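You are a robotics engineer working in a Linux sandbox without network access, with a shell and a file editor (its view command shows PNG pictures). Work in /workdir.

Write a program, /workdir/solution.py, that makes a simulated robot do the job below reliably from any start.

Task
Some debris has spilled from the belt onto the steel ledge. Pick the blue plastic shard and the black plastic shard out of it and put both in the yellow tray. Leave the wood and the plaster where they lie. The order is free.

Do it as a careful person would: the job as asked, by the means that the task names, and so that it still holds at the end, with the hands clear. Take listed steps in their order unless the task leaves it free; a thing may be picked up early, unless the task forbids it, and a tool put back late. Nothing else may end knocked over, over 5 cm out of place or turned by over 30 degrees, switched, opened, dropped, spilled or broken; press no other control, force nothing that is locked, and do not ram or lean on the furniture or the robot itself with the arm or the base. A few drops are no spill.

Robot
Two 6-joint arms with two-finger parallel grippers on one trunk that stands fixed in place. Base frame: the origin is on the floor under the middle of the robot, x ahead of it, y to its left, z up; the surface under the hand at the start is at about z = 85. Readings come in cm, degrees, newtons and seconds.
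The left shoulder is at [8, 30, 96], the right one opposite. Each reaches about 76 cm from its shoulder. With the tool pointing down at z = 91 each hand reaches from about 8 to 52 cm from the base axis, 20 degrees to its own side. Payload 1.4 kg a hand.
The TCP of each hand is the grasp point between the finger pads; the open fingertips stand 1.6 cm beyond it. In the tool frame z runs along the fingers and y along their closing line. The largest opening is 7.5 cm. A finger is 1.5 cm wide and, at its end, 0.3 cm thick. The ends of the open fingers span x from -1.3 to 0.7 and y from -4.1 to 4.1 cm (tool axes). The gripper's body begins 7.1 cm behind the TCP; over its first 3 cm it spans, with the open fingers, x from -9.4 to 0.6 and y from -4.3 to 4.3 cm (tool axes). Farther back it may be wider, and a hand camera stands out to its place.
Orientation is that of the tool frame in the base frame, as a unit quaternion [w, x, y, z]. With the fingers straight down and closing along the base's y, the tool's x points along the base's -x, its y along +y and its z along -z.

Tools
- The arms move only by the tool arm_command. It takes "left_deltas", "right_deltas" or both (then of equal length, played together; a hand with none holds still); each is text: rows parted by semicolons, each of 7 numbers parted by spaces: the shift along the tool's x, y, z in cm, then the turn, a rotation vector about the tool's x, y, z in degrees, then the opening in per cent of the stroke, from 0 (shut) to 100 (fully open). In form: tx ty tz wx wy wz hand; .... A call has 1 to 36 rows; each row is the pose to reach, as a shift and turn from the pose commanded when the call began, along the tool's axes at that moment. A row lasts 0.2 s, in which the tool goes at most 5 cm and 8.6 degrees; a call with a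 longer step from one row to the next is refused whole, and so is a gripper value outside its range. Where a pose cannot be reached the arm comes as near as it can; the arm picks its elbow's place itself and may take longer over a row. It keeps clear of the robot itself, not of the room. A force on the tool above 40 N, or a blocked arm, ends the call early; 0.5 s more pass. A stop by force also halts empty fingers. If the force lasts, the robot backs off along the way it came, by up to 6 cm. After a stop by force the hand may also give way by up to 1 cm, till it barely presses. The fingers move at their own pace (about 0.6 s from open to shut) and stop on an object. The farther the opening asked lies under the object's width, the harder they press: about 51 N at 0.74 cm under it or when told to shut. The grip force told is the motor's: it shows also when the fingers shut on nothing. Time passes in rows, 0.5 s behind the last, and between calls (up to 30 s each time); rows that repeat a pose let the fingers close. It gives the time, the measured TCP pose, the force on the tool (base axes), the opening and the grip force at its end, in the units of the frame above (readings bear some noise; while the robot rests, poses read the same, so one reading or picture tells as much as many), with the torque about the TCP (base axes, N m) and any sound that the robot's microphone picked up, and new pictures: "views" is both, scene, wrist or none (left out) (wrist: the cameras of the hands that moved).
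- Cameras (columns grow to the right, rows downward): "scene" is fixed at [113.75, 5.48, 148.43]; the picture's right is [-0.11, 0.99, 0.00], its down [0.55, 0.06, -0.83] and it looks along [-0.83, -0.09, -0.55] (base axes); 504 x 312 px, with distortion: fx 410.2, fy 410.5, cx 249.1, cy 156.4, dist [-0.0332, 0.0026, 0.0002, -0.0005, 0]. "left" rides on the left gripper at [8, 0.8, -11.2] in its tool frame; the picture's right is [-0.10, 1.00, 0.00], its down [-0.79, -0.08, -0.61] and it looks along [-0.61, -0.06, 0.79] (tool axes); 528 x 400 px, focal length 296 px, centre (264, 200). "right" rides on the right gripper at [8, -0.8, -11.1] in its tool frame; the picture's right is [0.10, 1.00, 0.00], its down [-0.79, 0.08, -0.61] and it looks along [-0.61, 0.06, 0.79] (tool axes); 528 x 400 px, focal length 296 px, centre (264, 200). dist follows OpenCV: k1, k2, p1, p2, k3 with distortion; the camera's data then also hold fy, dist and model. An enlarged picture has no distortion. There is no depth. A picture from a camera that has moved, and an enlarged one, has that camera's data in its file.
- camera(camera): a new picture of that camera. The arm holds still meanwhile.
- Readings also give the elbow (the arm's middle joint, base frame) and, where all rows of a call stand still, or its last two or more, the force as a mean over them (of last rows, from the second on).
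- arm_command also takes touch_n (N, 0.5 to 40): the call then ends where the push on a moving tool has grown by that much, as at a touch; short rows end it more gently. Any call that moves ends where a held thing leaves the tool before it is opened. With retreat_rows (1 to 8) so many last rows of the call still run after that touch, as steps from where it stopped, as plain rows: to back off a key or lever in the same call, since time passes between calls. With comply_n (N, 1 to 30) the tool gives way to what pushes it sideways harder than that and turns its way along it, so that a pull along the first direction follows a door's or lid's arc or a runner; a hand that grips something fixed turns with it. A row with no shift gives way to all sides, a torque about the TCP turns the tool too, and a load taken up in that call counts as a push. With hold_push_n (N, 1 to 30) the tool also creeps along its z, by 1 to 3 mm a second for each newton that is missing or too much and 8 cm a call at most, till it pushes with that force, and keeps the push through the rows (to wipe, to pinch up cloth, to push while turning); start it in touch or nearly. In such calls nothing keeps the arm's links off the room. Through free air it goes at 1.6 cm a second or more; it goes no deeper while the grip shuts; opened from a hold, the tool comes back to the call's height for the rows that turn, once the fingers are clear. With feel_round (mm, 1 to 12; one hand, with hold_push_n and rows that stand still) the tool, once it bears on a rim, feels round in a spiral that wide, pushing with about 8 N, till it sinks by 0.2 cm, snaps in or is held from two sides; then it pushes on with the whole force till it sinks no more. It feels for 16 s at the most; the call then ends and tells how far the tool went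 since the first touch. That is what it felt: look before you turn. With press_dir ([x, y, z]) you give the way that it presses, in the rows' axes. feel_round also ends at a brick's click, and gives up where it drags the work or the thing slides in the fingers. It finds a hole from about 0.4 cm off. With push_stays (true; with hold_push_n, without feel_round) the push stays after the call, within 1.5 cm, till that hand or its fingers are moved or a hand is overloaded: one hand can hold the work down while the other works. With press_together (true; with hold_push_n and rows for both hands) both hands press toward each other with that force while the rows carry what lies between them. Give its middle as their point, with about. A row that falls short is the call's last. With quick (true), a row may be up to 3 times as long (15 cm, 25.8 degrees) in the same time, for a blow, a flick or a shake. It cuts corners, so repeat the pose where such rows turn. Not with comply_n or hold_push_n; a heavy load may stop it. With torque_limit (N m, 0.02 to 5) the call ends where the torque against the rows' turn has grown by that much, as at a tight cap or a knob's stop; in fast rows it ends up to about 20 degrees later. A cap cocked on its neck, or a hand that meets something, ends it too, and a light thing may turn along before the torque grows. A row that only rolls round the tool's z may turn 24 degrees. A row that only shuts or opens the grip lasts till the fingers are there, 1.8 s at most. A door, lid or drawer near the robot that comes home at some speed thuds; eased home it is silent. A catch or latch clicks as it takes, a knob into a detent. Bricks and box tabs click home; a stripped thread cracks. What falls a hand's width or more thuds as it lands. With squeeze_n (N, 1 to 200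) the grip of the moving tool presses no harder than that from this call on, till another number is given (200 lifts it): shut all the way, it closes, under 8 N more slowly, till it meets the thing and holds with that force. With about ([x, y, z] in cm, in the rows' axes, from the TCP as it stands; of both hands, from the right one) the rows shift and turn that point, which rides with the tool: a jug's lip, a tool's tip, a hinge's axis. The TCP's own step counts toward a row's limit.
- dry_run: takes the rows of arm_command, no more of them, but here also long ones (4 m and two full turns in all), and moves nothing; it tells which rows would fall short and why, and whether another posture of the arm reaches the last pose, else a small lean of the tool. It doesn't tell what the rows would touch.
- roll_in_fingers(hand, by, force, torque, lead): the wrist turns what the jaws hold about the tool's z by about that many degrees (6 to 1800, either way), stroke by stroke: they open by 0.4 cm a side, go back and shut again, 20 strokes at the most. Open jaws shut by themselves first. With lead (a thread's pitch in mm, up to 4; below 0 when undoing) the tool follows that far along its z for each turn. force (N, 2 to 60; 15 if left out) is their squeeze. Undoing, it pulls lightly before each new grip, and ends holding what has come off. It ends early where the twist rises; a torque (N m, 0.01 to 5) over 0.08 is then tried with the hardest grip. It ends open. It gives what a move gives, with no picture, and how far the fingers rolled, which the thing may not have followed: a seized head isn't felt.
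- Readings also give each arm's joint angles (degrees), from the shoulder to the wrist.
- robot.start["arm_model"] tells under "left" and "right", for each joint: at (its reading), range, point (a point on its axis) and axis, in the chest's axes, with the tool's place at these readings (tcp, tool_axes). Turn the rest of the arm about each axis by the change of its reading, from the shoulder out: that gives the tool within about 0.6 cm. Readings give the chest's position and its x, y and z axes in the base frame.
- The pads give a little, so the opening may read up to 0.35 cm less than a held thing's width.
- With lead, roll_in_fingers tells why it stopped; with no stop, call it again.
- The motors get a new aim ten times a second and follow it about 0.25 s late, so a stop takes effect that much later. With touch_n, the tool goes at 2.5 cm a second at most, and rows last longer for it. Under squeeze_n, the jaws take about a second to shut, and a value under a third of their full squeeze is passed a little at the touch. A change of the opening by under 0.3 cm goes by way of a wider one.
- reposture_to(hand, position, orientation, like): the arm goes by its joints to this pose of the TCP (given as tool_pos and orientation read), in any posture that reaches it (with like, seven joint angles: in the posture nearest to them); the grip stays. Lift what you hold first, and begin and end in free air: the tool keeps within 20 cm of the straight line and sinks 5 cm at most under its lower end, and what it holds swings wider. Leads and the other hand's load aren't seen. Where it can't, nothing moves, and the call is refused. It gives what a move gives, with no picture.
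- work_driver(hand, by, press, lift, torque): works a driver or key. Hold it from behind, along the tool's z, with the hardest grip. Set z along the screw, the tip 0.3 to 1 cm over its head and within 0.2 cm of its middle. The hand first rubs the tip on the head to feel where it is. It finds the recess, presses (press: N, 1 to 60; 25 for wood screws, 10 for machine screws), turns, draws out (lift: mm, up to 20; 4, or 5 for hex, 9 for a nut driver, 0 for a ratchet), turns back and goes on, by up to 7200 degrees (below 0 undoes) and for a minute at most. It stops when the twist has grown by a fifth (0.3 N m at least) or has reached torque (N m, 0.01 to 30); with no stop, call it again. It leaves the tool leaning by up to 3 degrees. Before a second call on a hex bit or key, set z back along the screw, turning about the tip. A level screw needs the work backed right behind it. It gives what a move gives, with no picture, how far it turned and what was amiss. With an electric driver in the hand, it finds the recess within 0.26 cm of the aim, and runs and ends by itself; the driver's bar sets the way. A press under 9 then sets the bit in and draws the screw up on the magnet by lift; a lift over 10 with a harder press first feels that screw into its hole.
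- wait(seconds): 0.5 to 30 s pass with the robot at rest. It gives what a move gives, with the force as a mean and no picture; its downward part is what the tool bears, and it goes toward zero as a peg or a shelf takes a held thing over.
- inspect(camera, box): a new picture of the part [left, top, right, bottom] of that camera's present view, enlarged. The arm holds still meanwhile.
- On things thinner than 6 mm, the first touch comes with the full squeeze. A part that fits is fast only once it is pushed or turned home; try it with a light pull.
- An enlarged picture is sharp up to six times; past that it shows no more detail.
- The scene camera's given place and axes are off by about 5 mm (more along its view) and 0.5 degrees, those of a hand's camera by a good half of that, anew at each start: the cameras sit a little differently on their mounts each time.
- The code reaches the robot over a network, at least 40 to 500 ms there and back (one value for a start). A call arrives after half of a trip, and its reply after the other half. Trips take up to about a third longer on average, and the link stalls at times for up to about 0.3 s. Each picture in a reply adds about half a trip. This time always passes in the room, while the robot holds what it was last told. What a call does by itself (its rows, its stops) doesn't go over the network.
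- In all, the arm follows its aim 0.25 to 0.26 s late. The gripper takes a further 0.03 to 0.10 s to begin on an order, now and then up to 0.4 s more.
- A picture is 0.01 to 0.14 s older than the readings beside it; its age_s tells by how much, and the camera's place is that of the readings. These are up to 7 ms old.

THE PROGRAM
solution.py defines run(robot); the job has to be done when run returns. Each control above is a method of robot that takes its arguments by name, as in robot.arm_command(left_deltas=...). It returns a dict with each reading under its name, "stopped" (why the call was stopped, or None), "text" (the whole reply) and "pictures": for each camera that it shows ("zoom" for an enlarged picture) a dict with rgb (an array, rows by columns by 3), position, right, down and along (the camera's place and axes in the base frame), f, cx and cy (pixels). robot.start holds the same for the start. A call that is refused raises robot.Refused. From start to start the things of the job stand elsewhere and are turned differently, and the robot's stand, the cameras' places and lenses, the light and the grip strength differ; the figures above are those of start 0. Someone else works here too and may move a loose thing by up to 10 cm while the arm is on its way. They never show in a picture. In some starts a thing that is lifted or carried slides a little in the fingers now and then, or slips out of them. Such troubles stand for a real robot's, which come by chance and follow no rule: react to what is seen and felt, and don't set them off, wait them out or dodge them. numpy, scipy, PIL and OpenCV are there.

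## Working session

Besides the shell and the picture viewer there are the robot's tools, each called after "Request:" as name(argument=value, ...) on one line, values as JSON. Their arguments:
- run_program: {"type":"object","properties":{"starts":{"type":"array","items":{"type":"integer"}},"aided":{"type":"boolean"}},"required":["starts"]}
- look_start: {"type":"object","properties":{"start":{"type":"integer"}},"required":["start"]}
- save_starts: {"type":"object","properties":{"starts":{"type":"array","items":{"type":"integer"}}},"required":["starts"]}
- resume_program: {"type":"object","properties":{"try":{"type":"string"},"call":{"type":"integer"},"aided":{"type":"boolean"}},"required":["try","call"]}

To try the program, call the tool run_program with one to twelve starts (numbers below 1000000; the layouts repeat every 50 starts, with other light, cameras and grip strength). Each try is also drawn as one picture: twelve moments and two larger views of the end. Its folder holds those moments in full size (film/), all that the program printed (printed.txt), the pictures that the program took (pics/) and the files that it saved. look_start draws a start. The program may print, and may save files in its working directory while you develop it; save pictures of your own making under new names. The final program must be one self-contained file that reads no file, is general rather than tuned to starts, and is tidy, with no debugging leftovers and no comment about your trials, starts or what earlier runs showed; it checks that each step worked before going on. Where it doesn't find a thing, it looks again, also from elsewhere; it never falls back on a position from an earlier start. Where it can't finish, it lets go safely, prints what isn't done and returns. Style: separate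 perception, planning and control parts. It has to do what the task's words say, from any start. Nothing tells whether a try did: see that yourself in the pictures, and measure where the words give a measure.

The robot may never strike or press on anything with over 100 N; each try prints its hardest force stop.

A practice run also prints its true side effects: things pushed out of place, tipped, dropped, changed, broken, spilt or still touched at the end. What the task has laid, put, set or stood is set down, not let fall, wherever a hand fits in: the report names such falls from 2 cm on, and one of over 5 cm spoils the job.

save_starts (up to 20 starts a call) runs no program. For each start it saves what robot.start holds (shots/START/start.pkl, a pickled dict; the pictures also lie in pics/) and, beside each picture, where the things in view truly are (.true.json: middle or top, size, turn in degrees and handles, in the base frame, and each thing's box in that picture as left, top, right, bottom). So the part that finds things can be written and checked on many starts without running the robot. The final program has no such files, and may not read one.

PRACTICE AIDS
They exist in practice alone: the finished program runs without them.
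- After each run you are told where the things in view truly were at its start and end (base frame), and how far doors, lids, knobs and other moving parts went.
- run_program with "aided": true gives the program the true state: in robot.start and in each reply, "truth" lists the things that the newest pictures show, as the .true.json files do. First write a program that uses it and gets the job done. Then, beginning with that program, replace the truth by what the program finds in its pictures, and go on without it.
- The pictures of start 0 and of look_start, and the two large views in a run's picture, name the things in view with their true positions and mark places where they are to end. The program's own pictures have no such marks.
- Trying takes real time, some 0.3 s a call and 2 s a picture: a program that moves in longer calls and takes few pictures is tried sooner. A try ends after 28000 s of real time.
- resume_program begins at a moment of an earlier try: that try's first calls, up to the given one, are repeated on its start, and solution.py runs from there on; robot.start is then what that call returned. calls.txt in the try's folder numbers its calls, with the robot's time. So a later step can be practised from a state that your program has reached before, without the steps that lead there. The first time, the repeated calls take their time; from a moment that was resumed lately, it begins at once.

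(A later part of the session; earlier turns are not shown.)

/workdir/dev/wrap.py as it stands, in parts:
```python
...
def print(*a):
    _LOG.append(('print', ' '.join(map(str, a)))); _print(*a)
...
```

Request:
run_program(starts=[56,57,63,67,60], aided=true)

```text
start 56: the program ran to its end; ended at 791 s after 378 calls; force stops 1, the hardest at 40 N; side effects: shard is still touched; picture: runs/010_start56/film.png
truly, at the start (base frame, cm): plastic shard middle [40.7, 34.0, 85.1], turned 167.0 degrees; plastic tray middle [49.1, 4.5, 88.7], turned 80.0 degrees; plastic shard middle [53.0, -19.0, 85.4], turned -25.0 degrees; pine splinter middle [38.8, 34.8, 85.5], turned 160.0 degrees; chipboard chip middle [45.0, -20.8, 85.4], turned -90.0 degrees; pine stick middle [44.0, 46.0, 85.4], turned -50.0 degrees; plywood chip middle [59.0, -23.9, 85.6], turned -90.0 degrees; small plasterboard piece middle [59.0, 49.0, 85.4], turned -90.0 degrees; pine splinter middle [75.7, 32.8, 85.3], turned -48.0 degrees; pine splinter middle [75.8, 25.0, 85.3], turned -34.0 degrees; weathered splinter middle [77.0, -29.3, 86.5], turned -117.0 degrees; pine splinter middle [76.2, 38.8, 85.2], turned -66.0 degrees; chipboard chip middle [74.8, -43.8, 86.8], turned -130.0 degrees; chipboard piece middle [79.7, -28.3, 85.6], turned -66.0 degrees; pine splinter middle [80.8, -30.5, 86.5], turned -127.0 degrees; pine splinter middle [80.4, 43.0, 85.2], turned -38.0 degrees
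truly, at the end (base frame, cm): plastic shard middle [31.2, 41.1, 103.3], turned -174.0 degrees; plastic tray middle [49.1, 4.5, 88.7], turned 80.0 degrees; plastic shard middle [53.0, -19.0, 85.4], turned -25.0 degrees; pine splinter middle [37.8, 36.7, 85.2], turned 158.0 degrees; pine stick middle [44.0, 46.0, 85.4], turned -50.0 degrees; chipboard chip middle [45.0, -20.8, 85.4], turned -90.0 degrees; small plasterboard piece middle [59.0, 49.0, 85.4], turned -90.0 degrees; plywood chip middle [59.0, -23.9, 85.6], turned -90.0 degrees
7 trials

start 57: the program ran to its end; ended at 1100 s after 431 calls; force stops 0; side effects: none; picture: runs/010_start57/film.png
truly, at the start (base frame, cm): plastic shard middle [53.1, 31.5, 85.1], turned 31.0 degrees; plastic tray middle [44.2, 4.8, 88.7], turned 91.0 degrees; plastic shard middle [38.4, -17.9, 85.4], turned -85.0 degrees; chipboard chip middle [40.0, -25.8, 85.4], turned -90.0 degrees; plywood chip middle [54.0, -28.9, 85.6], turned -90.0 degrees; pine stick middle [39.0, 41.0, 85.4], turned -50.0 degrees; small plasterboard piece middle [54.0, 44.0, 85.4], turned -90.0 degrees; pine splinter middle [55.1, 32.3, 85.5], turned 24.0 degrees; chipboard chip middle [69.8, -48.8, 86.8], turned -130.0 degrees; weathered offcut middle [76.5, -44.5, 85.7], turned -154.0 degrees; pine splinter middle [69.9, 50.7, 85.2], turned -90.0 degrees; pine offcut middle [77.1, -53.5, 85.7], turned -146.0 degrees; steel angle bracket middle [66.0, 83.0, 87.2], turned -70.0 degrees
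truly, at the end (base frame, cm): plastic shard middle [64.8, 34.7, 85.1], turned -10.0 degrees; plastic tray middle [44.2, 4.8, 88.7], turned 91.0 degrees; plastic shard middle [38.4, -17.9, 85.4], turned -85.0 degrees; pine splinter middle [57.5, 29.3, 85.2], turned 7.0 degrees; pine splinter middle [71.2, 33.8, 85.2], turned -66.0 degrees; small plasterboard piece middle [54.0, 44.0, 85.4], turned -90.0 degrees; pine splinter middle [70.7, 27.8, 85.3], turned -48.0 degrees; pine splinter middle [75.4, 38.0, 85.2], turned -38.0 degrees; pine splinter middle [69.9, 50.7, 85.2], turned -90.0 degrees; pine splinter middle [70.8, 20.0, 85.3], turned -34.0 degrees; pine splinter middle [76.1, 47.7, 85.3], turned -95.0 degrees; weathered splinter middle [82.2, 34.2, 85.3], turned -42.0 degrees; chipboard chip middle [80.5, 43.7, 85.3], turned -62.0 degrees; chipboard chip middle [40.0, -25.8, 85.4], turned -90.0 degrees; pine stick middle [39.0, 41.0, 85.4], turned -50.0 degrees; plastic trim piece middle [82.5, 37.1, 85.2], turned -76.0 degrees
9 trials

start 63: the program ran to its end; ended at 656 s after 293 calls; force stops 0; side effects: none; picture: runs/010_start63/film.png
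truly, at the start (base frame, cm): plastic shard middle [53.9, 36.5, 85.1], turned -52.0 degrees; plastic tray middle [44.1, 11.1, 88.7], turned -81.0 degrees; plastic shard middle [54.4, -15.8, 85.4], turned 180.0 degrees; chipboard chip middle [40.0, -20.8, 85.4], turned -90.0 degrees; plywood chip middle [54.0, -23.9, 85.6], turned -90.0 degrees; pine stick middle [39.0, 46.0, 85.4], turned -50.0 degrees; small plasterboard piece middle [54.0, 49.0, 85.4], turned -90.0 degrees; weathered splinter middle [72.0, -29.3, 86.5], turned -117.0 degrees; chipboard chip middle [69.8, -43.8, 86.8], turned -130.0 degrees; pine splinter middle [54.8, 34.6, 85.5], turned -60.0 degrees; chipboard piece middle [74.7, -28.3, 85.6], turned -66.0 degrees; pine splinter middle [75.8, -30.5, 86.5], turned -127.0 degrees; weathered offcut middle [76.5, -39.5, 85.7], turned -154.0 degrees; pine block middle [76.7, -40.3, 88.6], turned -114.0 degrees; weathered offcut middle [73.9, -11.8, 85.7], turned -136.0 degrees; pine splinter middle [75.8, -15.2, 86.7], turned -158.0 degrees
truly, at the end (base frame, cm): plastic shard middle [62.7, 32.5, 85.1], turned -43.0 degrees; plastic tray middle [44.0, 10.9, 88.7], turned -81.0 degrees; plastic shard middle [54.4, -15.8, 85.4], turned 180.0 degrees; pine splinter middle [54.4, 32.2, 85.2], turned -48.0 degrees; pine splinter middle [70.7, 32.8, 85.3], turned -48.0 degrees; pine splinter middle [71.2, 38.8, 85.2], turned -66.0 degrees; pine splinter middle [70.8, 25.0, 85.3], turned -34.0 degrees; small plasterboard piece middle [54.0, 49.0, 85.4], turned -90.0 degrees; pine splinter middle [75.4, 43.0, 85.2], turned -38.0 degrees; plastic trim piece middle [83.2, 33.8, 86.8], turned -30.0 degrees; pine stick middle [39.0, 46.0, 85.4],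 turned -50.0 degrees; weathered splinter middle [82.2, 39.2, 85.3], turned -42.0 degrees; pine lath middle [83.8, 31.6, 85.6], turned -28.0 degrees; plastic trim piece middle [84.0, 26.6, 86.3], turned -14.0 degrees; pine splinter middle [69.9, 55.7, 85.2], turned -90.0 degrees; plastic trim piece middle [82.5, 42.1, 85.2], turned -76.0 degrees
4 trials

start 67: the program ran to its end; ended at 417 s after 180 calls; force stops 1, the hardest at 40 N; side effects: chip batten was pushed out of place; shard is still touched; picture: runs/010_start67/film.png
truly, at the start (base frame, cm): plastic shard middle [48.8, 27.6, 85.1], turned -177.0 degrees; plastic tray middle [49.1, 0.6, 88.7], turned -109.0 degrees; plastic shard middle [47.6, -36.5, 85.4], turned 23.0 degrees; chipboard chip middle [45.0, -30.8, 85.4], turned -90.0 degrees; pine stick middle [44.0, 36.0, 85.4], turned -50.0 degrees; plywood chip middle [59.0, -33.9, 85.6], turned -90.0 degrees; pine splinter middle [46.7, 27.9, 85.5], turned 176.0 degrees; small plasterboard piece middle [59.0, 39.0, 85.4], turned -90.0 degrees; weathered splinter middle [77.0, -39.3, 86.5], turned -117.0 degrees; weathered offcut middle [78.9, -21.8, 85.7], turned -136.0 degrees; plaster lump middle [79.6, -29.9, 85.4], turned -155.0 degrees; pine splinter middle [74.9, 45.7, 85.2], turned -90.0 degrees; pine splinter middle [80.8, -25.2, 86.7], turned -158.0 degrees; chipboard piece middle [79.7, -38.3, 85.6], turned -66.0 degrees; chipboard chip middle [74.8, -53.8, 86.8], turned -130.0 degrees; pine splinter middle [80.8, -40.5, 86.5], turned -127.0 degrees
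truly, at the end (base frame, cm): plastic shard middle [31.5, 41.3, 102.3], turned -176.0 degrees; plastic tray middle [49.1, 0.6, 88.7], turned -109.0 degrees; plastic shard middle [47.6, -36.5, 85.4], turned 23.0 degrees; pine stick middle [44.0, 36.0, 85.4], turned -50.0 degrees; chipboard chip middle [45.0, -30.8, 85.4], turned -90.0 degrees; pine splinter middle [44.5, 29.4, 85.2], turned -152.0 degrees; small plasterboard piece middle [59.0, 39.0, 85.4], turned -90.0 degrees; plywood chip middle [59.0, -33.9, 85.6], turned -90.0 degrees; emergency stop middle [45.0, 76.5, 94.1], slid to 0.0 (shut 0.0, open 0.8)
truly, parts that move: emergency stop slides from 0 (shut) to 8 (open) mm: 0 at the start, 0 to 0 on the way, 0 at the end; belt stop button slides from 0 (shut) to 4 (open) mm: -0 at the start, -0 to -0 on the way, -0 at the end
2 trials

start 60: the program ran to its end; ended at 424 s after 136 calls; force stops 0; side effects: none; picture: runs/010_start60/film.png
truly, at the start (base frame, cm): plastic shard middle [60.4, 26.7, 85.1], turned -62.0 degrees; plastic tray middle [45.9, 2.3, 88.7], turned -90.0 degrees; plastic shard middle [44.5, -21.9, 85.4], turned 64.0 degrees; chipboard chip middle [45.0, -30.8, 85.4], turned -90.0 degrees; pine stick middle [44.0, 36.0, 85.4], turned -50.0 degrees; plywood chip middle [59.0, -33.9, 85.6], turned -90.0 degrees; small plasterboard piece middle [59.0, 39.0, 85.4], turned -90.0 degrees; pine splinter middle [61.1, 24.7, 85.5], turned -69.0 degrees; pine splinter middle [74.9, 45.7, 85.2], turned -90.0 degrees
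truly, at the end (base frame, cm): plastic shard middle [68.8, 22.1, 85.1], turned -40.0 degrees; plastic tray middle [45.9, 2.3, 88.7], turned -90.0 degrees; plastic shard middle [44.5, -21.9, 85.4], turned 64.0 degrees; pine splinter middle [59.6, 23.3, 85.2], turned -75.0 degrees; pine splinter middle [75.7, 22.8, 85.3], turned -48.0 degrees; pine splinter middle [76.2, 28.8, 85.2], turned -66.0 degrees; pine splinter middle [75.8, 15.0, 85.3], turned -34.0 degrees; small plasterboard piece middle [59.0, 39.0, 85.4], turned -90.0 degrees; pine splinter middle [80.4, 33.0, 85.2], turned -38.0 degrees; chipboard chip middle [45.0, -30.8, 85.4], turned -90.0 degrees; plastic trim piece middle [88.2, 23.8, 86.8], turned -30.0 degrees; weathered splinter middle [87.2, 29.2, 85.3], turned -42.0 degrees; pine lath middle [88.8, 21.6, 85.6], turned -28.0 degrees; plastic trim piece middle [89.0, 16.6, 86.3], turned -14.0 degrees; pine splinter middle [74.9, 45.7, 85.2], turned -90.0 degrees; plastic trim piece middle [87.5, 32.1, 85.2], turned -76.0 degrees
truly, parts that move: emergency stop slides from 0 (shut) to 8 (open) mm: 0 at the start, 0 to 0 on the way, 0 at the end
2 trials
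```

```bash
cd /workdir; for r in runs/010_*; do echo $r; cat $r/trials.txt | sed 's/"//g' | cut -c1-260; done
```

```text
runs/010_start56
#the tray has been moved
{hand: left, pitch: 16, yaw: -12, roll: 4, pre: 0.5, sq: 7, gw: 3.21, F: 7.3, dtip: [0.0, 0.02, -0.03], drot: [0.0, 0.0], w1: 3.34, rise: -0.1, gf: 6.2, w2: 3.34, b0: [[[40.9, 33.6, 85.1], 173.0, 0]], b1: [[[40.4, 33.6, 86.7], 174.0, 2]]}
{hand: left, pitch: 16, yaw: -12, roll: 4, pre: 2.5, sq: 20, gw: 3.17, F: 19.3, dtip: [0.03, 0.02, -0.18], drot: [0.2, -0.3], w1: 3.22, rise: -0.14, gf: 17.1, w2: 3.22, b0: [[[40.8, 33.6, 85.1], 174.0, 0]], b1: [[[40.4, 33.3, 87.0], 175.0, 3]]}
{hand: left, pitch: 0, yaw: -12, roll: 2, pre: 2.5, sq: 12, gw: 3.15, F: 16.0, dtip: [0.01, -0.04, -0.16], drot: [0.0, -0.3], w1: 3.35, rise: -0.07, gf: 10.9, w2: 3.35, b0: [[[41.0, 33.3, 85.1], 175.0, 0]], b1: [[[40.7, 33.2, 87.2], 174.0, 2]]}
{hand: left, pitch: 30, yaw: -12, roll: 2, pre: 2.5, sq: 7, gw: 3.15, F: 23.4, dtip: [0.01, -0.04, -0.21], drot: [-0.2, -0.9], w1: 3.29, rise: -0.12, gf: 5.0, w2: 3.28, b0: [[[41.0, 33.3, 85.1], 174.0, 0]], b1: [[[40.6, 33.2, 87.2], 177.0, 2]]}
{hand: left, pitch: 16, yaw: -6, roll: 2, pre: 0.5, sq: 12, gw: 3.17, F: 5.4, dtip: [0.01, 0.03, -0.04], drot: [-0.0, -0.0], w1: 3.27, rise: -0.06, gf: 16.5, w2: 3.27, b0: [[[40.9, 33.3, 85.1], 177.0, 0]], b1: [[[40.4, 33.1, 87.1], 179.0, 2]]}
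{hand: left, pitch: 16, yaw: -6, roll: -4, pre: 0.5, sq: 20, gw: 3.15, F: 5.4, dtip: [-0.0, 0.01, -0.03], drot: [0.0, 0.0], w1: 3.3, rise: -0.1, gf: 16.6, w2: 3.3, b0: [[[40.9, 33.2, 85.1], 179.0, 0]], b1: [[[40.3, 33.4, 87.1], 175.0, 2]]}
{hand: left, pitch: 40, yaw: -6, roll: -4, pre: 0.5, sq: 12, gw: 3.15, F: 7.8, dtip: [0.0, 0.02, -0.03], drot: [-0.0, -0.1], w1: 3.21, rise: -0.0, gf: 8.6, w2: 3.21, b0: [[[40.9, 33.4, 85.1], 175.0, 0]], b1: [[[40.1, 33.6, 87.0], 176.0, 1]]}
#a move was stopped: stopped in row 2 (left hand): the force on the tool passed its limit at 40 N (the readings are from after the stop); the commanded pose is now the measured one
#it is not to be seen
#it is not to be seen
#it is not to be seen
#it is not to be seen
#it is not to be seen
runs/010_start57
#a move was stopped: stopped in row 3 (left hand): the held thing left the tool; the commanded pose is now the measured one
{hand: left, pitch: 30, yaw: 18, roll: 4, pre: 0.5, sq: 7, gw: 3.28, F: 6.6, dtip: [-0.0, -0.01, -0.03], drot: [0.0, 0.0], w1: 0.0, rise: 0.09, gf: 28.0, w2: 0.0, b0: [[[53.6, 31.3, 85.1], 26.0, 0]], b1: [[[53.4, 32.1, 85.1], 27.0, 0]]}
{hand: left, pitch: 0, yaw: 30, roll: -4, pre: 2.5, sq: 12, gw: 3.03, F: 10.0, dtip: [0.05, 0.13, -0.11], drot: [-0.4, -1.0], w1: 2.87, rise: -0.08, gf: 7.8, w2: 2.87, b0: [[[53.4, 32.1, 85.1], 27.0, 0]], b1: [[[53.8, 33.5, 88.4], 36.0, 1]]}
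#a move was stopped: stopped in row 1 (left hand): the held thing left the tool; the commanded pose is now the measured one
#a pose is out of reach
{hand: left, pitch: 16, yaw: 30, roll: 4, pre: 1.5, sq: 7, gw: 3.11, F: 6.1, dtip: [0.0, 0.1, -0.1], drot: [-0.2, -0.4], w1: 0.0, rise: 0.09, gf: 39.2, w2: 0.0, b0: [[[53.9, 34.1, 85.1], 35.0, 0]], b1: [[[53.6, 34.4, 85.1], 36.0, 0]]}
{hand: left, pitch: 16, yaw: 30, roll: 2, pre: 2.5, sq: 20, gw: 3.26, F: 10.8, dtip: [0.32, 0.04, -0.17], drot: [-0.5, -1.1], w1: 3.33, rise: -0.06, gf: 17.4, w2: 3.33, b0: [[[53.6, 34.4, 85.1], 36.0, 0]], b1: [[[53.6, 33.9, 88.6], 32.0, 2]]}
#a move was stopped: stopped in row 3 (left hand): the held thing left the tool; the commanded pose is now the measured one
#it is not to be seen
#no grasp
#no grasp
{hand: left, pitch: 30, yaw: 12, roll: 0, pre: 2.5, sq: 12, gw: 3.32, F: 12.4, dtip: [0.05, -0.04, -0.16], drot: [-0.1, -0.2], w1: 3.19, rise: 0.06, gf: 10.7, w2: 3.18, b0: [[[59.9, 35.3, 85.1], 24.0, 0]], b1: [[[59.8, 35.1, 86.5], 17.0, 2]]}
{hand: left, pitch: 16, yaw: 6, roll: -4, pre: 0.5, sq: 7, gw: 3.09, F: -0.1, dtip: [0.2, 0.07, -0.0], drot: [-0.0, -0.5], w1: 0.01, rise: 0.16, gf: 46.1, w2: 0.01, b0: [[[60.3, 35.1, 85.1], 17.0, 0]], b1: [[[60.5, 34.9, 85.1], 21.0, 0]]}
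{hand: left, pitch: 40, yaw: 18, roll: 2, pre: 2.5, sq: 20, gw: 3.3, F: 10.7, dtip: [0.22, -0.03, -0.17], drot: [-0.2, -1.0], w1: 3.12, rise: 0.01, gf: 16.5, w2: 3.12, b0: [[[60.5, 34.9, 85.1], 21.0, 0]], b1: [[[60.0, 34.6, 85.9], 23.0, 3]]}
{hand: left, pitch: 40, yaw: 6, roll: 4, pre: 0.5, sq: 7, gw: 3.28, F: 4.6, dtip: [0.02, -0.03, -0.03], drot: [0.0, -0.1], w1: 0.0, rise: 0.07, gf: 0.0, w2: 0.0, b0: [[[60.3, 34.6, 85.1], 23.0, 0]], b1: [[[60.3, 35.3, 85.1], 12.0, 0]]}
{hand: left, pitch: 40, yaw: 6, roll: 0, pre: 1.5, sq: 20, gw: 3.15, F: 8.9, dtip: [0.02, 0.06, -0.11], drot: [-0.0, 0.0], w1: 0.01, rise: 0.04, gf: 26.5, w2: 0.01, b0: [[[60.3, 35.3, 85.1], 12.0, 0]], b1: [[[64.2, 34.6, 85.1], -2.0, 0]]}
#it is not to be seen
#a move was stopped: stopped in row 3 (left hand): the held thing left the tool; the commanded pose is now the measured one
#it is not to be seen
#it is not to be seen
#it is not to be seen
#it is not to be seen
runs/010_start60
{hand: left, pitch: 30, yaw: -60, roll: 4, pre: 2.5, sq: 20, gw: 3.21, F: 9.6, dtip: [0.05, -0.12, -0.13], drot: [0.3, -1.2], w1: 0.0, rise: 0.09, gf: 17.6, w2: 0.0, b0: [[[60.6, 26.8, 85.1], -61.0, 0]], b1: [[[62.9, 27.7, 85.1], -50.0, 0]]}
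{hand: left, pitch: 40, yaw: -54, roll: 0, pre: 2.5, sq: 7, gw: 3.05, F: 11.0, dtip: [0.03, -0.1, -0.18], drot: [-0.1, -1.5], w1: 0.03, rise: -0.03, gf: 2.7, w2: 0.03, b0: [[[62.9, 27.7, 85.1], -50.0, 0]], b1: [[[68.8, 22.1, 85.1], -40.0, 0]]}
#it is not to be seen
#no grasp
#it is not to be seen
#no grasp
#no grasp
#it is not to be seen
runs/010_start63
{hand: left, pitch: 0, yaw: 120, roll: -2, pre: 1.5, sq: 12, gw: 3.31, F: 9.4, dtip: [0.04, -0.02, -0.1], drot: [-0.2, 0.1], w1: 3.26, rise: -0.12, gf: 12.4, w2: 3.26, b0: [[[53.9, 36.7, 85.1], -51.0, 0]], b1: [[[53.6, 36.5, 87.6], -56.0, 0]]}
{hand: left, pitch: 40, yaw: -60, roll: -4, pre: 1.5, sq: 7, gw: 3.29, F: 9.4, dtip: [0.07, 0.01, -0.11], drot: [-0.1, -0.9], w1: 3.07, rise: -0.06, gf: 7.3, w2: 3.05, b0: [[[53.8, 36.5, 85.1], -56.0, 0]], b1: [[[54.5, 35.7, 87.4], -55.0, 3]]}
#a move was stopped: stopped in row 4 (left hand): the held thing left the tool; the commanded pose is now the measured one
{hand: left, pitch: 40, yaw: -60, roll: -4, pre: 2.5, sq: 7, gw: 3.26, F: 10.5, dtip: [0.05, -0.14, -0.2], drot: [0.3, -2.1], w1: 2.89, rise: -0.1, gf: 3.7, w2: 2.89, b0: [[[55.3, 35.8, 85.1], -54.0, 0]], b1: [[[56.3, 34.5, 87.7], -55.0, 2]]}
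#a move was stopped: stopped in row 1 (left hand): the held thing left the tool; the commanded pose is now the measured one
#a pose is out of reach
{hand: left, pitch: 30, yaw: -48, roll: -4, pre: 2.5, sq: 20, gw: 3.24, F: 7.4, dtip: [0.04, -0.03, -0.23], drot: [1.1, -0.5], w1: 0.0, rise: -0.06, gf: 10.8, w2: 0.0, b0: [[[57.8, 35.1, 85.1], -56.0, 0]], b1: [[[61.7, 32.6, 85.1], -41.0, 0]]}
#it is not to be seen
#it is not to be seen
#a move was stopped: stopped in row 3 (left hand): the held thing left the tool; the commanded pose is now the measured one
#it is not to be seen
#it is not to be seen
#it is not to be seen
runs/010_start67
{hand: left, pitch: 0, yaw: 0, roll: -2, pre: 2.5, sq: 12, gw: 3.28, F: 11.0, dtip: [-0.01, 0.0, -0.16], drot: [0.0, -0.9], w1: 3.29, rise: -0.1, gf: 8.5, w2: 3.29, b0: [[[48.9, 27.3, 85.1], -174.0, 0]], b1: [[[49.1, 27.8, 88.4], -176.0, 1]]}
{hand: left, pitch: 0, yaw: 0, roll: -4, pre: 2.5, sq: 20, gw: 3.29, F: 11.9, dtip: [-0.05, 0.04, -0.15], drot: [0.2, -1.3], w1: 3.25, rise: -0.17, gf: 17.2, w2: 3.25, b0: [[[49.2, 27.7, 85.1], -176.0, 0]], b1: [[[49.3, 28.0, 87.7], -178.0, 3]]}
#a move was stopped: stopped in row 1 (left hand): the force on the tool passed its limit at 40 N (the readings are from after the stop); the commanded pose is now the measured one
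#it is not to be seen
#it is not to be seen
#it is not to be seen
#it is not to be seen
#it is not to be seen
```

```bash
cd /workdir && cat > solution.py <<'EOF'
import numpy as np
from scipy.spatial.transform import Rotation
def run(robot):
    h='left'; o=robot.start
    def R(o):
        w,x,y,z=o[h+'_orientation']; return Rotation.from_quat([x,y,z,w]).as_matrix()
    A=R(o)
    def mv(dz,op,n=3,**k):
        d=A.T@np.array([0,0,dz])
        ops=np.broadcast_to(op,n+1)
        rows=[np.r_[d*s,0,0,0,p/7.5*100] for s,p in zip(np.r_[np.linspace(0,1,n+1)[1:],1],ops)]
        o=robot.arm_command(left_deltas=';'.join(' '.join(f'{v:.3f}' for v in r) for r in rows),**k)
        tip=np.array(o[h+'_tool_pos'])+R(o)@[0.65,0,1.6]
        b=[(t['centre'],t['yaw'],t.get('tilt')) for t in o.get('truth',[]) if t['name']=='plastic shard' and t['size'][0]>6]
        print(dz,round(ops[-1],2),tip.round(2),'w',o[h+'_width'],'Fz',o[h+'_force'][2],'gf',o[h+'_gripper_force'],(o['stopped'] or '')[30:60],*b[0],round(o['clock'],1))
        return o
    for pre in (1.5,1.0,1.5):
        print('pre',pre)
        mv(-pre,5.07,5)
        for c in (4.0,3.6,3.3,3.2,3.1,3.0):
            o=mv(0,c,2)
            if o[h+'_width']-c>0.17: break
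        mv(pre+2.5,c,5)
        mv(-2.5,c,5)
        mv(0,5.07,2)
    mv(-1.5,5.07,5)
    for c in (4.0,3.6,3.3,3.0,2.7,2.4,2.1):
        mv(0,c,2)
    mv(3,c,4)
    z=robot.inspect(camera='left',box=[200,110,330,210])
EOF
```

```text
(no output)
```

Request:
resume_program(try="008_start10", call=90, aided=true)

```text
start 10: the program ran to its end; ended at 256 s after 33 calls; force stops 0; side effects: none; picture: runs/011_start10/film.png
truly, at the start (base frame, cm): plastic shard middle [60.4, 26.7, 85.1], turned -62.0 degrees; plastic tray middle [45.9, 2.3, 88.7], turned -90.0 degrees; plastic shard middle [44.5, -21.9, 85.4], turned 64.0 degrees; chipboard chip middle [45.0, -30.8, 85.4], turned -90.0 degrees; pine stick middle [44.0, 36.0, 85.4], turned -50.0 degrees; small plasterboard piece middle [59.0, 39.0, 85.4], turned -90.0 degrees; pine splinter middle [61.1, 24.7, 85.5], turned -69.0 degrees; pine splinter middle [76.2, 28.8, 85.2], turned -66.0 degrees; pine splinter middle [75.7, 22.8, 85.3], turned -48.0 degrees; pine splinter middle [74.9, 45.7, 85.2], turned -90.0 degrees; pine splinter middle [75.8, 15.0, 85.3], turned -34.0 degrees; pine splinter middle [80.4, 33.0, 85.2], turned -38.0 degrees; chipboard chip middle [74.8, -53.8, 86.8], turned -130.0 degrees; pine splinter middle [81.1, 42.7, 85.3], turned -95.0 degrees
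truly, at the end (base frame, cm): plastic shard middle [62.7, 23.3, 85.1], turned -46.0 degrees; plastic tray middle [45.9, 2.3, 88.7], turned -90.0 degrees; plastic shard middle [38.9, -5.0, 85.8], turned 97.0 degrees; pine splinter middle [59.9, 22.9, 85.2], turned -68.0 degrees; small plasterboard piece middle [59.0, 39.0, 85.4], turned -90.0 degrees; pine splinter middle [76.2, 28.8, 85.2], turned -66.0 degrees; pine splinter middle [75.7, 22.8, 85.3], turned -48.0 degrees; pine stick middle [44.0, 36.0, 85.4], turned -50.0 degrees; pine splinter middle [75.8, 15.0, 85.3], turned -34.0 degrees; pine splinter middle [80.4, 33.0, 85.2], turned -38.0 degrees; pine splinter middle [74.9, 45.7, 85.2], turned -90.0 degrees; chipboard chip middle [45.0, -30.8, 85.4], turned -90.0 degrees; pine splinter middle [81.1, 42.7, 85.3], turned -95.0 degrees; weathered splinter middle [87.2, 29.2, 85.3], turned -42.0 degrees; chipboard chip middle [85.5, 38.7, 85.3], turned -62.0 degrees; plastic trim piece middle [88.2, 23.8, 86.8], turned -30.0 degrees
 85.1] -60.0 0 203.2
4.0 4.0 [61.02 27.24 88.38] w 4.2 Fz 1.9 gf 0.0  [60.9, 26.6, 85.1] -60.0 0 205.7
-2.5 4.0 [60.93 27.36 85.39] w 4.19 Fz 0.3 gf 0.1  [60.9, 26.6, 85.1] -60.0 0 208.1
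0 5.07 [60.62 27.2  85.41] w 5.13 Fz -2.0 gf 0.1  [60.9, 26.6, 85.1] -60.0 0 209.7
pre 1.0
-1.0 5.07 [61.   27.2  85.32] w 5.1 Fz 3.7 gf 0.1  [60.9, 26.6, 85.1] -60.0 0 211.6
0 4.0 [61.09 27.21 85.34] w 4.07 Fz 4.1 gf 0.1  [60.9, 26.6, 85.1] -60.0 0 213.8
0 3.6 [60.98 27.21 85.31] w 3.66 Fz -0.3 gf 0.0  [61.0, 26.7, 85.1] -60.0 0 215.4
0 3.3 [61.1  27.24 85.35] w 3.33 Fz 0.5 gf 0.1  [61.2, 26.7, 85.1] -57.0 0 216.7
0 3.2 [61.16 27.2  85.35] w 3.38 Fz 1.1 gf 0.0  [61.3, 26.7, 85.1] -57.0 0 218.6
3.5 3.2 [60.94 27.3  88.68] w 3.16 Fz -1.1 gf 0.0  [61.1, 26.6, 85.1] -56.0 0 220.5
-2.5 3.2 [60.94 27.26 85.68] w 3.16 Fz 3.7 gf 0.1  [61.2, 26.6, 85.1] -56.0 0 222.4
0 5.07 [60.87 27.29 85.55] w 5.07 Fz 0.4 gf 0.0  [61.5, 26.7, 85.1] -56.0 0 224.0
pre 1.5
-1.5 5.07 [60.91 27.3  85.3 ] w 5.08 Fz 5.8 gf 0.4  [61.5, 26.7, 85.1] -56.0 0 225.9
0 4.0 [60.99 27.31 85.3 ] w 4.09 Fz 4.7 gf 0.4  [61.5, 26.7, 85.1] -56.0 0 227.6
0 3.6 [60.91 27.28 85.3 ] w 3.69 Fz 5.2 gf 0.7  [61.1, 26.5, 85.1] -55.0 0 229.2
0 3.3 [61.25 27.29 85.33] w 3.28 Fz 3.2 gf 0.0  [61.5, 26.5, 85.1] -54.0 0 230.5
0 3.2 [61.29 27.3  85.33] w 3.21 Fz 2.7 gf 0.1  [62.5, 25.1, 85.1] -52.0 0 231.8
0 3.1 [61.29 27.3  85.33] w 3.21 Fz 2.8 gf 0.3  [62.5, 25.1, 85.1] -52.0 0 233.2
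0 3.0 [61.41 27.29 85.34] w 3.02 Fz 2.1 gf 0.2  [62.6, 25.1, 85.1] -53.0 0 235.4
4.0 3.0 [60.99 27.27 88.59] w 3.02 Fz -2.6 gf 0.0  [62.4, 24.9, 85.1] -51.0 0 237.3
-2.5 3.0 [60.86 27.28 85.67] w 3.02 Fz 3.2 gf 0.1  [62.5, 24.9, 85.2] -51.0 0 239.3
0 5.07 [60.89 27.23 85.68] w 5.03 Fz 1.7 gf 0.0  [63.1, 25.2, 85.1] -52.0 0 240.8
-1.5 5.07 [60.9  27.23 85.29] w 5.0 Fz 4.8 gf 0.1  [63.1, 25.2, 85.1] -52.0 0 242.8
0 4.0 [61.05 27.26 85.28] w 4.45 Fz -1.0 gf 0.0  [62.7, 24.7, 85.1] -45.0 0 245.1
0 3.6 [60.93 27.22 85.28] w 3.55 Fz 2.2 gf 0.0  [62.7, 24.7, 85.1] -45.0 0 246.4
0 3.3 [61.01 27.24 85.32] w 3.25 Fz 4.0 gf 0.4  [62.8, 24.7, 85.1] -46.0 0 247.7
0 3.0 [61.01 27.21 85.31] w 2.98 Fz 4.2 gf 0.4  [63.0, 23.7, 85.1] -53.0 0 249.6
0 2.7 [60.96 27.19 85.3 ] w 2.67 Fz 5.0 gf 0.6  [62.9, 23.6, 85.1] -51.0 0 251.5
0 2.4 [60.87 27.18 85.27] w 2.46 Fz 1.9 gf 0.1  [62.7, 23.3, 85.1] -46.0 0 252.9
0 2.1 [60.98 27.22 85.3 ] w 2.16 Fz 4.7 gf 0.0  [62.7, 23.3, 85.1] -46.0 0 254.2
3 2.1 [60.9  27.24 87.59] w 2.15 Fz -3.4 gf 0.0  [62.7, 23.3, 85.1] -46.0 0 256.0
```

```bash
cd /workdir; nproc; for r in runs/010_* runs/008_*; do echo $r $(stat -c %y $r/solution.py | cut -c12-19) $(stat -c %y $r/printed.txt | cut -c12-19) $(ls $r/pics | grep -c png); done; ls -la --time-style=full-iso dev/exp_grip.py; tail -3 runs/010_start57/calls.txt; du -sh runs
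```

```text
2
runs/010_start56 20:12:27 20:35:12 144
runs/010_start57 20:13:26 20:43:05 214
runs/010_start60 20:12:25 20:25:58 89
runs/010_start63 20:12:27 20:31:07 153
runs/010_start67 20:12:27 20:26:38 99
runs/008_start10 19:45:25 19:56:55 94
runs/008_start4 19:45:25 19:51:16 57
runs/008_start8 19:45:25 19:54:00 68
-rw-r--r-- 1 agent agent 2369 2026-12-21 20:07:16.211102020 +0000 dev/exp_grip.py
429 1096.6 s arm_command
430 1099.0 s arm_command
431 1100.0 s arm_command
745M	runs
```

```bash
cd /workdir && ls runs/011_start10/pics; python3 -c "
import cv2,glob
f=sorted(glob.glob('runs/011_start10/pics/*zoom*.png'))[-1]; im=cv2.imread(f); print(im.shape); cv2.imwrite('dev/m2.png',cv2.resize(cv2.convertScaleAbs(im,alpha=2.2),None,fx=1.5,fy=1.5))"
```

```text
116_left.json
116_left.png
153_zoom.json
153_zoom.png
(400, 528, 3)
```

View /workdir/dev/m2.png

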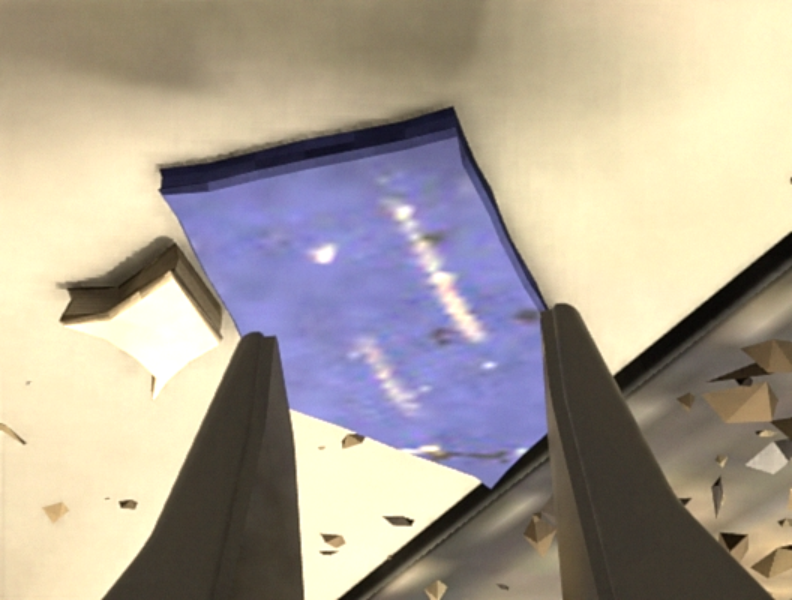

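```bash
cd /workdir && cat > solution.py <<'EOF'
import numpy as np
from scipy.spatial.transform import Rotation
def run(robot):
    h='left'; o=robot.start
    def R(o):
        w,x,y,z=o[h+'_orientation']; return Rotation.from_quat([x,y,z,w]).as_matrix()
    A=R(o)
    def mv(d,op,n=3,**k):
        dd=A.T@np.array(d,float)
        rows=[np.r_[dd*s,0,0,0,op/7.5*100] for s in np.r_[np.linspace(0,1,n+1)[1:],1]]
        o=robot.arm_command(left_deltas=';'.join(' '.join(f'{v:.3f}' for v in r) for r in rows),**k)
        tip=np.array(o[h+'_tool_pos'])+R(o)@[0.65,0,1.6]
        b=[(t['centre'],t['yaw'],t.get('tilt')) for t in o.get('truth',[]) if t['name']=='plastic shard' and t['size'][0]>6]
        print(d,op,tip.round(2),'F',o[h+'_force'],(o['stopped'] or '')[30:60],*b[0])
        return o
    mv([0,0,3],5.07); mv([0,0,0],1.8)
    mv([0,0,-3.5],1.8,7)
    mv([-2,2,0],1.8,8); mv([-3,0,0],1.8,8); mv([0,0,3.5],1.8); mv([0,0,0],0)
    mv([0,0,-4],0,7)
    mv([-2,2,0],0,8); mv([-3,0,0],0,8); mv([0,3,0],0,8); mv([3,0,0],0,8); mv([0,0,4],0)
EOF
```

```text
(no output)
```

Request:
resume_program(try="008_start10", call=90, aided=true)

```text
start 10: the program ran to its end; ended at 229 s after 13 calls; force stops 0; side effects: none; picture: runs/012_start10/film.png
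truly, at the start (base frame, cm): plastic shard middle [60.4, 26.7, 85.1], turned -62.0 degrees; plastic tray middle [45.9, 2.3, 88.7], turned -90.0 degrees; plastic shard middle [44.5, -21.9, 85.4], turned 64.0 degrees; chipboard chip middle [45.0, -30.8, 85.4], turned -90.0 degrees; pine stick middle [44.0, 36.0, 85.4], turned -50.0 degrees; small plasterboard piece middle [59.0, 39.0, 85.4], turned -90.0 degrees; pine splinter middle [61.1, 24.7, 85.5], turned -69.0 degrees; pine splinter middle [76.2, 28.8, 85.2], turned -66.0 degrees; pine splinter middle [75.7, 22.8, 85.3], turned -48.0 degrees; pine splinter middle [74.9, 45.7, 85.2], turned -90.0 degrees; pine splinter middle [75.8, 15.0, 85.3], turned -34.0 degrees; pine splinter middle [80.4, 33.0, 85.2], turned -38.0 degrees; chipboard chip middle [74.8, -53.8, 86.8], turned -130.0 degrees; pine splinter middle [81.1, 42.7, 85.3], turned -95.0 degrees
truly, at the end (base frame, cm): plastic shard middle [55.2, 31.4, 85.1], turned -64.0 degrees; plastic tray middle [45.9, 2.3, 88.7], turned -90.0 degrees; plastic shard middle [38.9, -5.0, 85.8], turned 97.0 degrees; small plasterboard piece middle [59.0, 39.0, 85.4], turned -90.0 degrees; pine stick middle [44.0, 36.0, 85.4], turned -50.0 degrees; pine splinter middle [59.9, 22.9, 85.2], turned -68.0 degrees; pine splinter middle [76.2, 28.8, 85.2], turned -66.0 degrees; pine splinter middle [74.9, 45.7, 85.2], turned -90.0 degrees; chipboard chip middle [45.0, -30.8, 85.4], turned -90.0 degrees; pine splinter middle [75.7, 22.8, 85.3], turned -48.0 degrees; pine splinter middle [80.4, 33.0, 85.2], turned -38.0 degrees; pine splinter middle [81.1, 42.7, 85.3], turned -95.0 degrees; pine splinter middle [75.8, 15.0, 85.3], turned -34.0 degrees; chipboard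 chip middle [85.5, 38.7, 85.3], turned -62.0 degrees; plywood chip middle [59.0, -33.9, 85.6], turned -90.0 degrees; weathered splinter middle [87.2, 29.2, 85.3], turned -42.0 degrees
[0, 0, 3] 5.07 [60.99 27.22 89.  ] F [-7.5, -0.8, -1.2]  [60.9, 26.6, 85.1] -60.0 0
[0, 0, 0] 1.8 [60.93 27.27 88.74] F [-0.7, -0.5, 0.0]  [60.9, 26.6, 85.1] -60.0 0
[0, 0, -3.5] 1.8 [60.84 27.22 85.63] F [10.0, 0.1, 4.6]  [61.0, 26.6, 85.1] -60.0 0
[-2, 2, 0] 1.8 [59.64 28.6  85.6 ] F [6.2, 0.1, 2.1]  [60.1, 27.5, 85.1] -61.0 0
[-3, 0, 0] 1.8 [56.91 28.94 85.61] F [5.3, 0.2, 2.1]  [57.9, 27.8, 85.1] -60.0 0
[0, 0, 3.5] 1.8 [55.66 29.06 87.57] F [1.5, -1.3, -2.0]  [57.7, 27.8, 85.1] -60.0 0
[0, 0, 0] 0 [55.66 29.08 87.59] F [1.5, -0.6, -1.5]  [57.7, 27.8, 85.1] -60.0 0
[0, 0, -4] 0 [56.02 29.11 85.49] F [3.6, 0.8, 5.1]  [57.7, 27.8, 85.1] -60.0 0
[-2, 2, 0] 0 [55.17 30.57 85.51] F [5.5, 0.3, 2.6]  [57.0, 28.8, 85.1] -61.0 0
[-3, 0, 0] 0 [52.32 30.91 85.49] F [6.0, 0.0, 1.8]  [54.5, 29.1, 85.2] -61.0 0
[0, 3, 0] 0 [51.25 33.73 85.41] F [-4.7, -2.7, 0.5]  [53.6, 31.1, 85.2] -62.0 0
[3, 0, 0] 0 [53.89 34.18 85.43] F [-5.0, -0.8, 1.0]  [55.2, 31.4, 85.1] -64.0 0
[0, 0, 4] 0 [53.71 34.23 88.13] F [-3.1, 0.0, -1.6]  [55.2, 31.4, 85.1] -64.0 0
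```

```bash
cd /workdir && grep -n -B7 -A2 -i "stop" runs/010_start67/calls.txt | head -40;  grep -n -i "stop" runs/010_start5[67]/calls.txt | head; sed -n 1,60p runs/010_start57/calls.txt | tr '\n' '|' | sed 's/arm_command/a/g'
```

```text
1 4.5 s a|2 8.6 s a|3 9.6 s a|4 14.1 s a|5 15.1 s a|6 19.7 s a|7 20.7 s a|8 25.1 s a|9 26.9 s a|10 27.9 s a|11 32.1 s a|12 33.1 s a|13 37.4 s a|14 38.4 s a|15 54.5 s a|16 58.4 s a|17 59.4 s a|18 60.7 s inspect|19 66.3 s a|20 67.3 s a|21 69.2 s a|22 70.8 s a|23 72.0 s a|24 73.0 s a|25 74.4 s a|26 76.0 s a|27 77.4 s a|28 78.6 s a|29 79.6 s a|30 82.2 s a|31 83.8 s a|32 85.4 s a|33 86.6 s a|34 87.8 s a|35 89.0 s a|36 91.0 s a|37 92.4 s a|38 93.6 s a|39 96.2 s a|40 98.0 s a|41 103.1 s a|42 104.1 s a|43 105.4 s inspect|44 109.1 s a|45 110.0 s a|46 112.1 s a|47 113.5 s a|48 114.5 s a|49 115.9 s a|50 117.1 s a|51 118.3 s a|52 119.5 s a|53 120.7 s a|54 121.9 s a|55 123.5 s a|56 124.8 s a|57 126.0 s a|58 127.0 s a|59 128.7 s a|60 131.3 s a|
```

```bash
cd /workdir && python3 dev/rl.py 008_start8 41 100 | cut -c1-190
```

```text
41 108s follow<go<look_from r tip [44.79 -8.69 92.78] lag [-0.04  0.02 -0.41] [-0.3  0.6 -0.3] w 0.0 F 1.2    blue[46.8, 24.1, 85.1]-43 tray[51.9, 0.2, 88.7]-90 black[45.4, -6.7, 85.8]34 woo
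42 109s rest<look_from<examine r tip [44.79 -8.71 92.81] lag [-0.04 -0.   -0.38] [-0.3  0.6 -0.3] w 0.0 F 1.3   
   study black (array([45.83, -6.51]), array([4.7, 1.7]), 1.2, False)
44 117s follow<go<park r tip [ 33.35 -41.99 102.09] lag [ 0.55  0.   -0.24] [-0.  -0.2  0.1] w 0.0 F 1.7   
45 122s follow<go<look_from l tip [47.9  26.86 93.38] lag [-0.12  0.12  0.08] [ 0.2 -0.2  0.1] w 0.0 F 0.9   
46 123s rest<look_from<examine l tip [47.9  26.86 93.37] lag [-0.12  0.12  0.07] [ 0.  -0.3  0.1] w 0.0 F -0.5   
   study blue (array([46.84, 24.89]), array([8. , 3.5]), 0.9, True)
   GRASP [48.25 22.94 85.3 ] yaw -30 pitch 30 w 1.3 cost 4.6 state [52.3  0.2 89.6  0.3 -1.   5.8  0.2 -0.2  0.4 -5.9 -0.  -2.7 -0.   0.6  0.7]
48 133s follow<go<home_in l tip [48.22 23.26 88.48] lag [-0.03  0.32 -0.32] [0.2 0.6 0.6] w 2.47 F -0.1   
49 134s rest<track<home_in l tip [48.22 23.26 88.47] lag [-0.03  0.32 -0.33] [0.2 0.6 0.6] w 2.47 F 0.2   
   refind (array([ 0.58, -0.18]), -0.9)
50 136s shift<steer l tip [48.38 22.6  87.91] lag [-0.45  0.18  0.1 ] [ 0.2  0.2 -0.1] w 2.47 F -0.6   
51 137s shift<steer l tip [49.02 22.54 88.02] lag [-0.22 -0.01  0.21] [ 0.1 -0.2 -0.3] w 2.47 F -1.1   
52 138s shift<steer l tip [49.06 22.66 88.04] lag [ 0.04 -0.09  0.23] [-0.1 -0.7 -0.2] w 2.47 F -0.6   
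53 140s shift<steer l tip [48.7  22.69 87.94] lag [-0.06 -0.14  0.14] [-0.2 -0.2 -0.3] w 2.47 F 0.5   
54 141s shift<steer l tip [48.99 22.83 87.2 ] lag [ 0.13 -0.05  0.53] [-0.1 -0.5 -0. ] w 2.47 F 1.3   
55 142s shift<steer l tip [48.84 22.76 87.02] lag [ 0.17 -0.03  0.35] [ 0.  -0.5  0.2] w 2.47 F 1.6   
56 143s rest<track<home_in l tip [48.81 22.7  87.03] lag [ 0.14 -0.09  0.36] [ 0.  -0.5  0.1] w 2.47 F -0.7   
   refind (array([0. , 0.1]), -0.1)
57 144s shift<steer l tip [48.76 22.83 86.84] lag [ 0.1 -0.1  0.4] [ 0.2 -0.5 -0. ] w 2.47 F 0.4   
58 146s shift<touch_down<home_in l tip [48.83 22.82 85.43] lag [ 0.18 -0.1   0.63] [ 0.1 -0.6  0.1] w 2.47 F 1.3   
59 148s shift<touch_down<home_in l tip [48.83 22.84 84.93] lag [ 0.18 -0.08  0.63] [ 0.1 -0.6  0.1] w 2.47 F 1.4   
60 149s shift<touch_down<home_in l tip [49.15 22.79 84.85] lag [ 0.5  -0.13  1.05] [-0.1 -1.5 -0. ] w 2.47 F 4.2    blue[47.1, 24.1, 85.2]-43 wood[48.4, 22.4, 85.5]-50
61 150s shift<touch_down<home_in l tip [49.16 22.81 84.86] lag [ 0.51 -0.11  0.56] [-0.1 -1.5 -0. ] w 2.47 F 1.4    blue[47.2, 24.1, 85.2]-43
62 151s rest<track<home_in l tip [49.16 22.8  84.87] lag [ 0.51 -0.12  0.57] [-0.1 -1.6 -0. ] w 2.47 F 1.2   
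   refind (array([ 1.06, -0.31]), 0.2)
63 153s shift<lift<home_in l tip [48.3  22.94 85.95] lag [-0.36  0.02 -0.85] [ 0.4  0.9 -0. ] w 2.47 F -2.1    blue[47.0, 24.1, 85.1]-43 wood[48.3, 22.4, 85.5]-50
64 154s shift<steer l tip [50.17 22.59 86.95] lag [-0.05  0.08  0.15] [ 0.4 -0.2 -0.2] w 2.47 F -0.3   
65 156s shift<steer l tip [49.96 22.53 86.95] lag [0.04 0.08 0.15] [ 0.3 -0.6 -0.1] w 2.47 F -1.1   
66 158s shift<touch_down<home_in l tip [50.13 22.53 85.17] lag [0.21 0.07 0.55] [ 0.2 -0.6 -0. ] w 2.47 F 1.5   
67 159s shift<touch_down<home_in l tip [50.14 22.45 84.73] lag [ 0.22 -0.01  0.61] [ 0.2 -0.6 -0. ] w 2.47 F 1.3   
68 160s shift<touch_down<home_in l tip [50.17 22.47 84.61] lag [0.26 0.02 1.  ] [ 0.1 -0.7 -0.1] w 2.47 F 5.6   
69 162s shift<touch_down<home_in l tip [50.17 22.48 84.63] lag [0.26 0.03 0.52] [ 0.1 -0.7 -0.1] w 2.48 F 2.2   
70 162s rest<track<home_in l tip [50.17 22.48 84.63] lag [0.26 0.03 0.52] [ 0.1 -0.7 -0.1] w 2.48 F 1.8   
   refind (array([ 0.08, -0.25]), -0.2)
71 164s shift<lift<home_in l tip [49.65 22.61 85.73] lag [-0.27  0.16 -0.88] [ 0.3  1.  -0.1] w 2.48 F -2.7   
72 166s shift<steer l tip [50.09 22.39 86.04] lag [-0.12  0.27 -0.58] [ 0.2  1.  -0. ] w 2.48 F -0.9   
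73 167s shift<steer l tip [50.01 22.21 86.17] lag [-0.05  0.2  -0.45] [ 0.1  1.  -0.1] w 2.48 F -0.3   
74 168s shift<touch_down<home_in l tip [50.11 22.12 85.32] lag [0.04 0.11 0.35] [-0.1 -0.2 -0.1] w 2.48 F 2.3   
75 170s shift<touch_down<home_in l tip [50.29 22.09 85.08] lag [0.23 0.08 0.61] [-0.2 -0.7 -0.2] w 2.48 F 2.7   
76 171s shift<touch_down<home_in l tip [50.3  22.05 84.61] lag [0.24 0.04 0.64] [-0.2 -0.7 -0.1] w 2.48 F 4.1   
77 173s shift<touch_down<home_in l tip [50.31 22.06 84.59] lag [0.25 0.05 1.12] [-0.2 -0.7 -0.1] w 2.48 F 6.0   
78 174s shift<touch_down<home_in l tip [50.31 22.06 84.62] lag [0.25 0.05 0.65] [-0.2 -0.7 -0.1] w 2.48 F 2.9   
79 175s rest<track<home_in l tip [50.31 22.06 84.62] lag [0.25 0.05 0.65] [-0.2 -0.7 -0.1] w 2.48 F 2.6   
   refind (array([ 0.05, -0.05]), -0.1)
80 177s shift<lift<home_in l tip [49.7  22.13 85.52] lag [-0.36  0.12 -0.96] [ 0.1  1.1 -0.2] w 2.48 F -1.9   
81 178s shift<steer l tip [50.11 22.12 85.98] lag [-0.24  0.01 -0.5 ] [-0.   0.6 -0.2] w 2.48 F -1.5   
82 179s shift<steer l tip [50.06 22.22 86.14] lag [-0.17  0.01 -0.34] [-0.   0.4 -0.2] w 2.48 F -0.6   
83 181s shift<touch_down<home_in l tip [50.37 22.21 85.32] lag [ 0.14 -0.01  0.46] [-0.2 -0.4 -0.1] w 2.48 F 3.6   
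84 182s shift<touch_down<home_in l tip [50.4  22.15 84.98] lag [ 0.17 -0.07  0.62] [-0.1 -0.4 -0.2] w 2.48 F 1.4   
85 183s shift<touch_down<home_in l tip [50.43 22.12 84.6 ] lag [ 0.2  -0.1   0.74] [-0.1 -0.4 -0.2] w 2.48 F 3.7   
86 185s shift<touch_down<home_in l tip [50.44 22.15 84.58] lag [ 0.22 -0.06  1.22] [-0.1 -0.6 -0.2] w 2.48 F 6.7   
87 186s shift<touch_down<home_in l tip [50.45 22.14 84.62] lag [ 0.22 -0.07  0.76] [-0.1 -0.7 -0.2] w 2.48 F 1.5   
88 187s rest<track<home_in l tip [50.43 22.12 84.6 ] lag [ 0.21 -0.09  0.74] [-0.1 -0.6 -0.2] w 2.48 F 3.0   
   refind (array([-0.06,  0.08]), 0.1)
89 189s shift<lift<home_in l tip [49.83 22.28 85.49] lag [-0.39  0.06 -0.87] [ 0.1  1.2 -0.2] w 2.48 F -1.8   
   ('print', 'blue shard: the fingers do not come down beside it')
90 191s shift<lift<free_hands l tip [50.09 22.22 89.99] lag [-0.14  0.01 -0.87] [ 0.2  1.1 -0.2] w 2.48 F -1.8   
91 197s follow<go<look_from l tip [47.71 26.06 93.57] lag [ 0.01 -0.3   0.27] [-0.2 -0.6 -0.4] w 0.0 F -1.2   
92 198s rest<look_from<examine l tip [47.72 26.07 93.57] lag [ 0.02 -0.29  0.27] [-0.2 -0.6 -0.4] w 0.0 F -0.5   
   study blue (array([46.56, 24.79]), array([7.8, 3.4]), 0.7, True)
   GRASP [47.86 22.9  85.3 ] yaw -5 pitch 8 w 1.44 cost 3.9 state [52.3  0.2 89.6  0.5 -1.3  5.8  0.2 -0.2  0.2 -5.9 -0.1 -2.7 -0.   0.5  0.7]
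94 204s follow<go<home_in l tip [47.85 22.99 88.49] lag [-0.01  0.09 -0.31] [-0.   0.6  0.6] w 2.57 F 0.0   
95 205s rest<track<home_in l tip [47.85 22.98 88.49] lag [-0.01  0.08 -0.31] [-0.   0.6  0.6] w 2.57 F 0.4   
   refind (array([ 0.91, -0.17]), -0.5)
96 208s shift<steer l tip [48.66 22.76 88.77] lag [-0.11  0.14  0.27] [-0.1 -0.3  0.2] w 2.57 F -1.0   
97 209s shift<steer l tip [48.8 22.7 88.7] lag [-0.07  0.12  0.21] [-0.1 -0.5 -0.1] w 2.57 F -1.6   
98 210s shift<steer l tip [48.95 22.64 87.18] lag [0.12 0.05 0.59] [-0.2 -0.9 -0.2] w 2.57 F 1.5   
99 212s shift<steer l tip [48.82 22.66 87.03] lag [ 0.18 -0.01  0.44] [-0.2 -0.9  0.1] w 2.57 F 2.4   
100 212s rest<track<home_in l tip [48.82 22.66 87.02] lag [ 0.18 -0.01  0.43] [-0.2 -0.9  0.1] w 2.57 F 1.0   
   refind (array([-0.02,  0.05]), -0.1)
```

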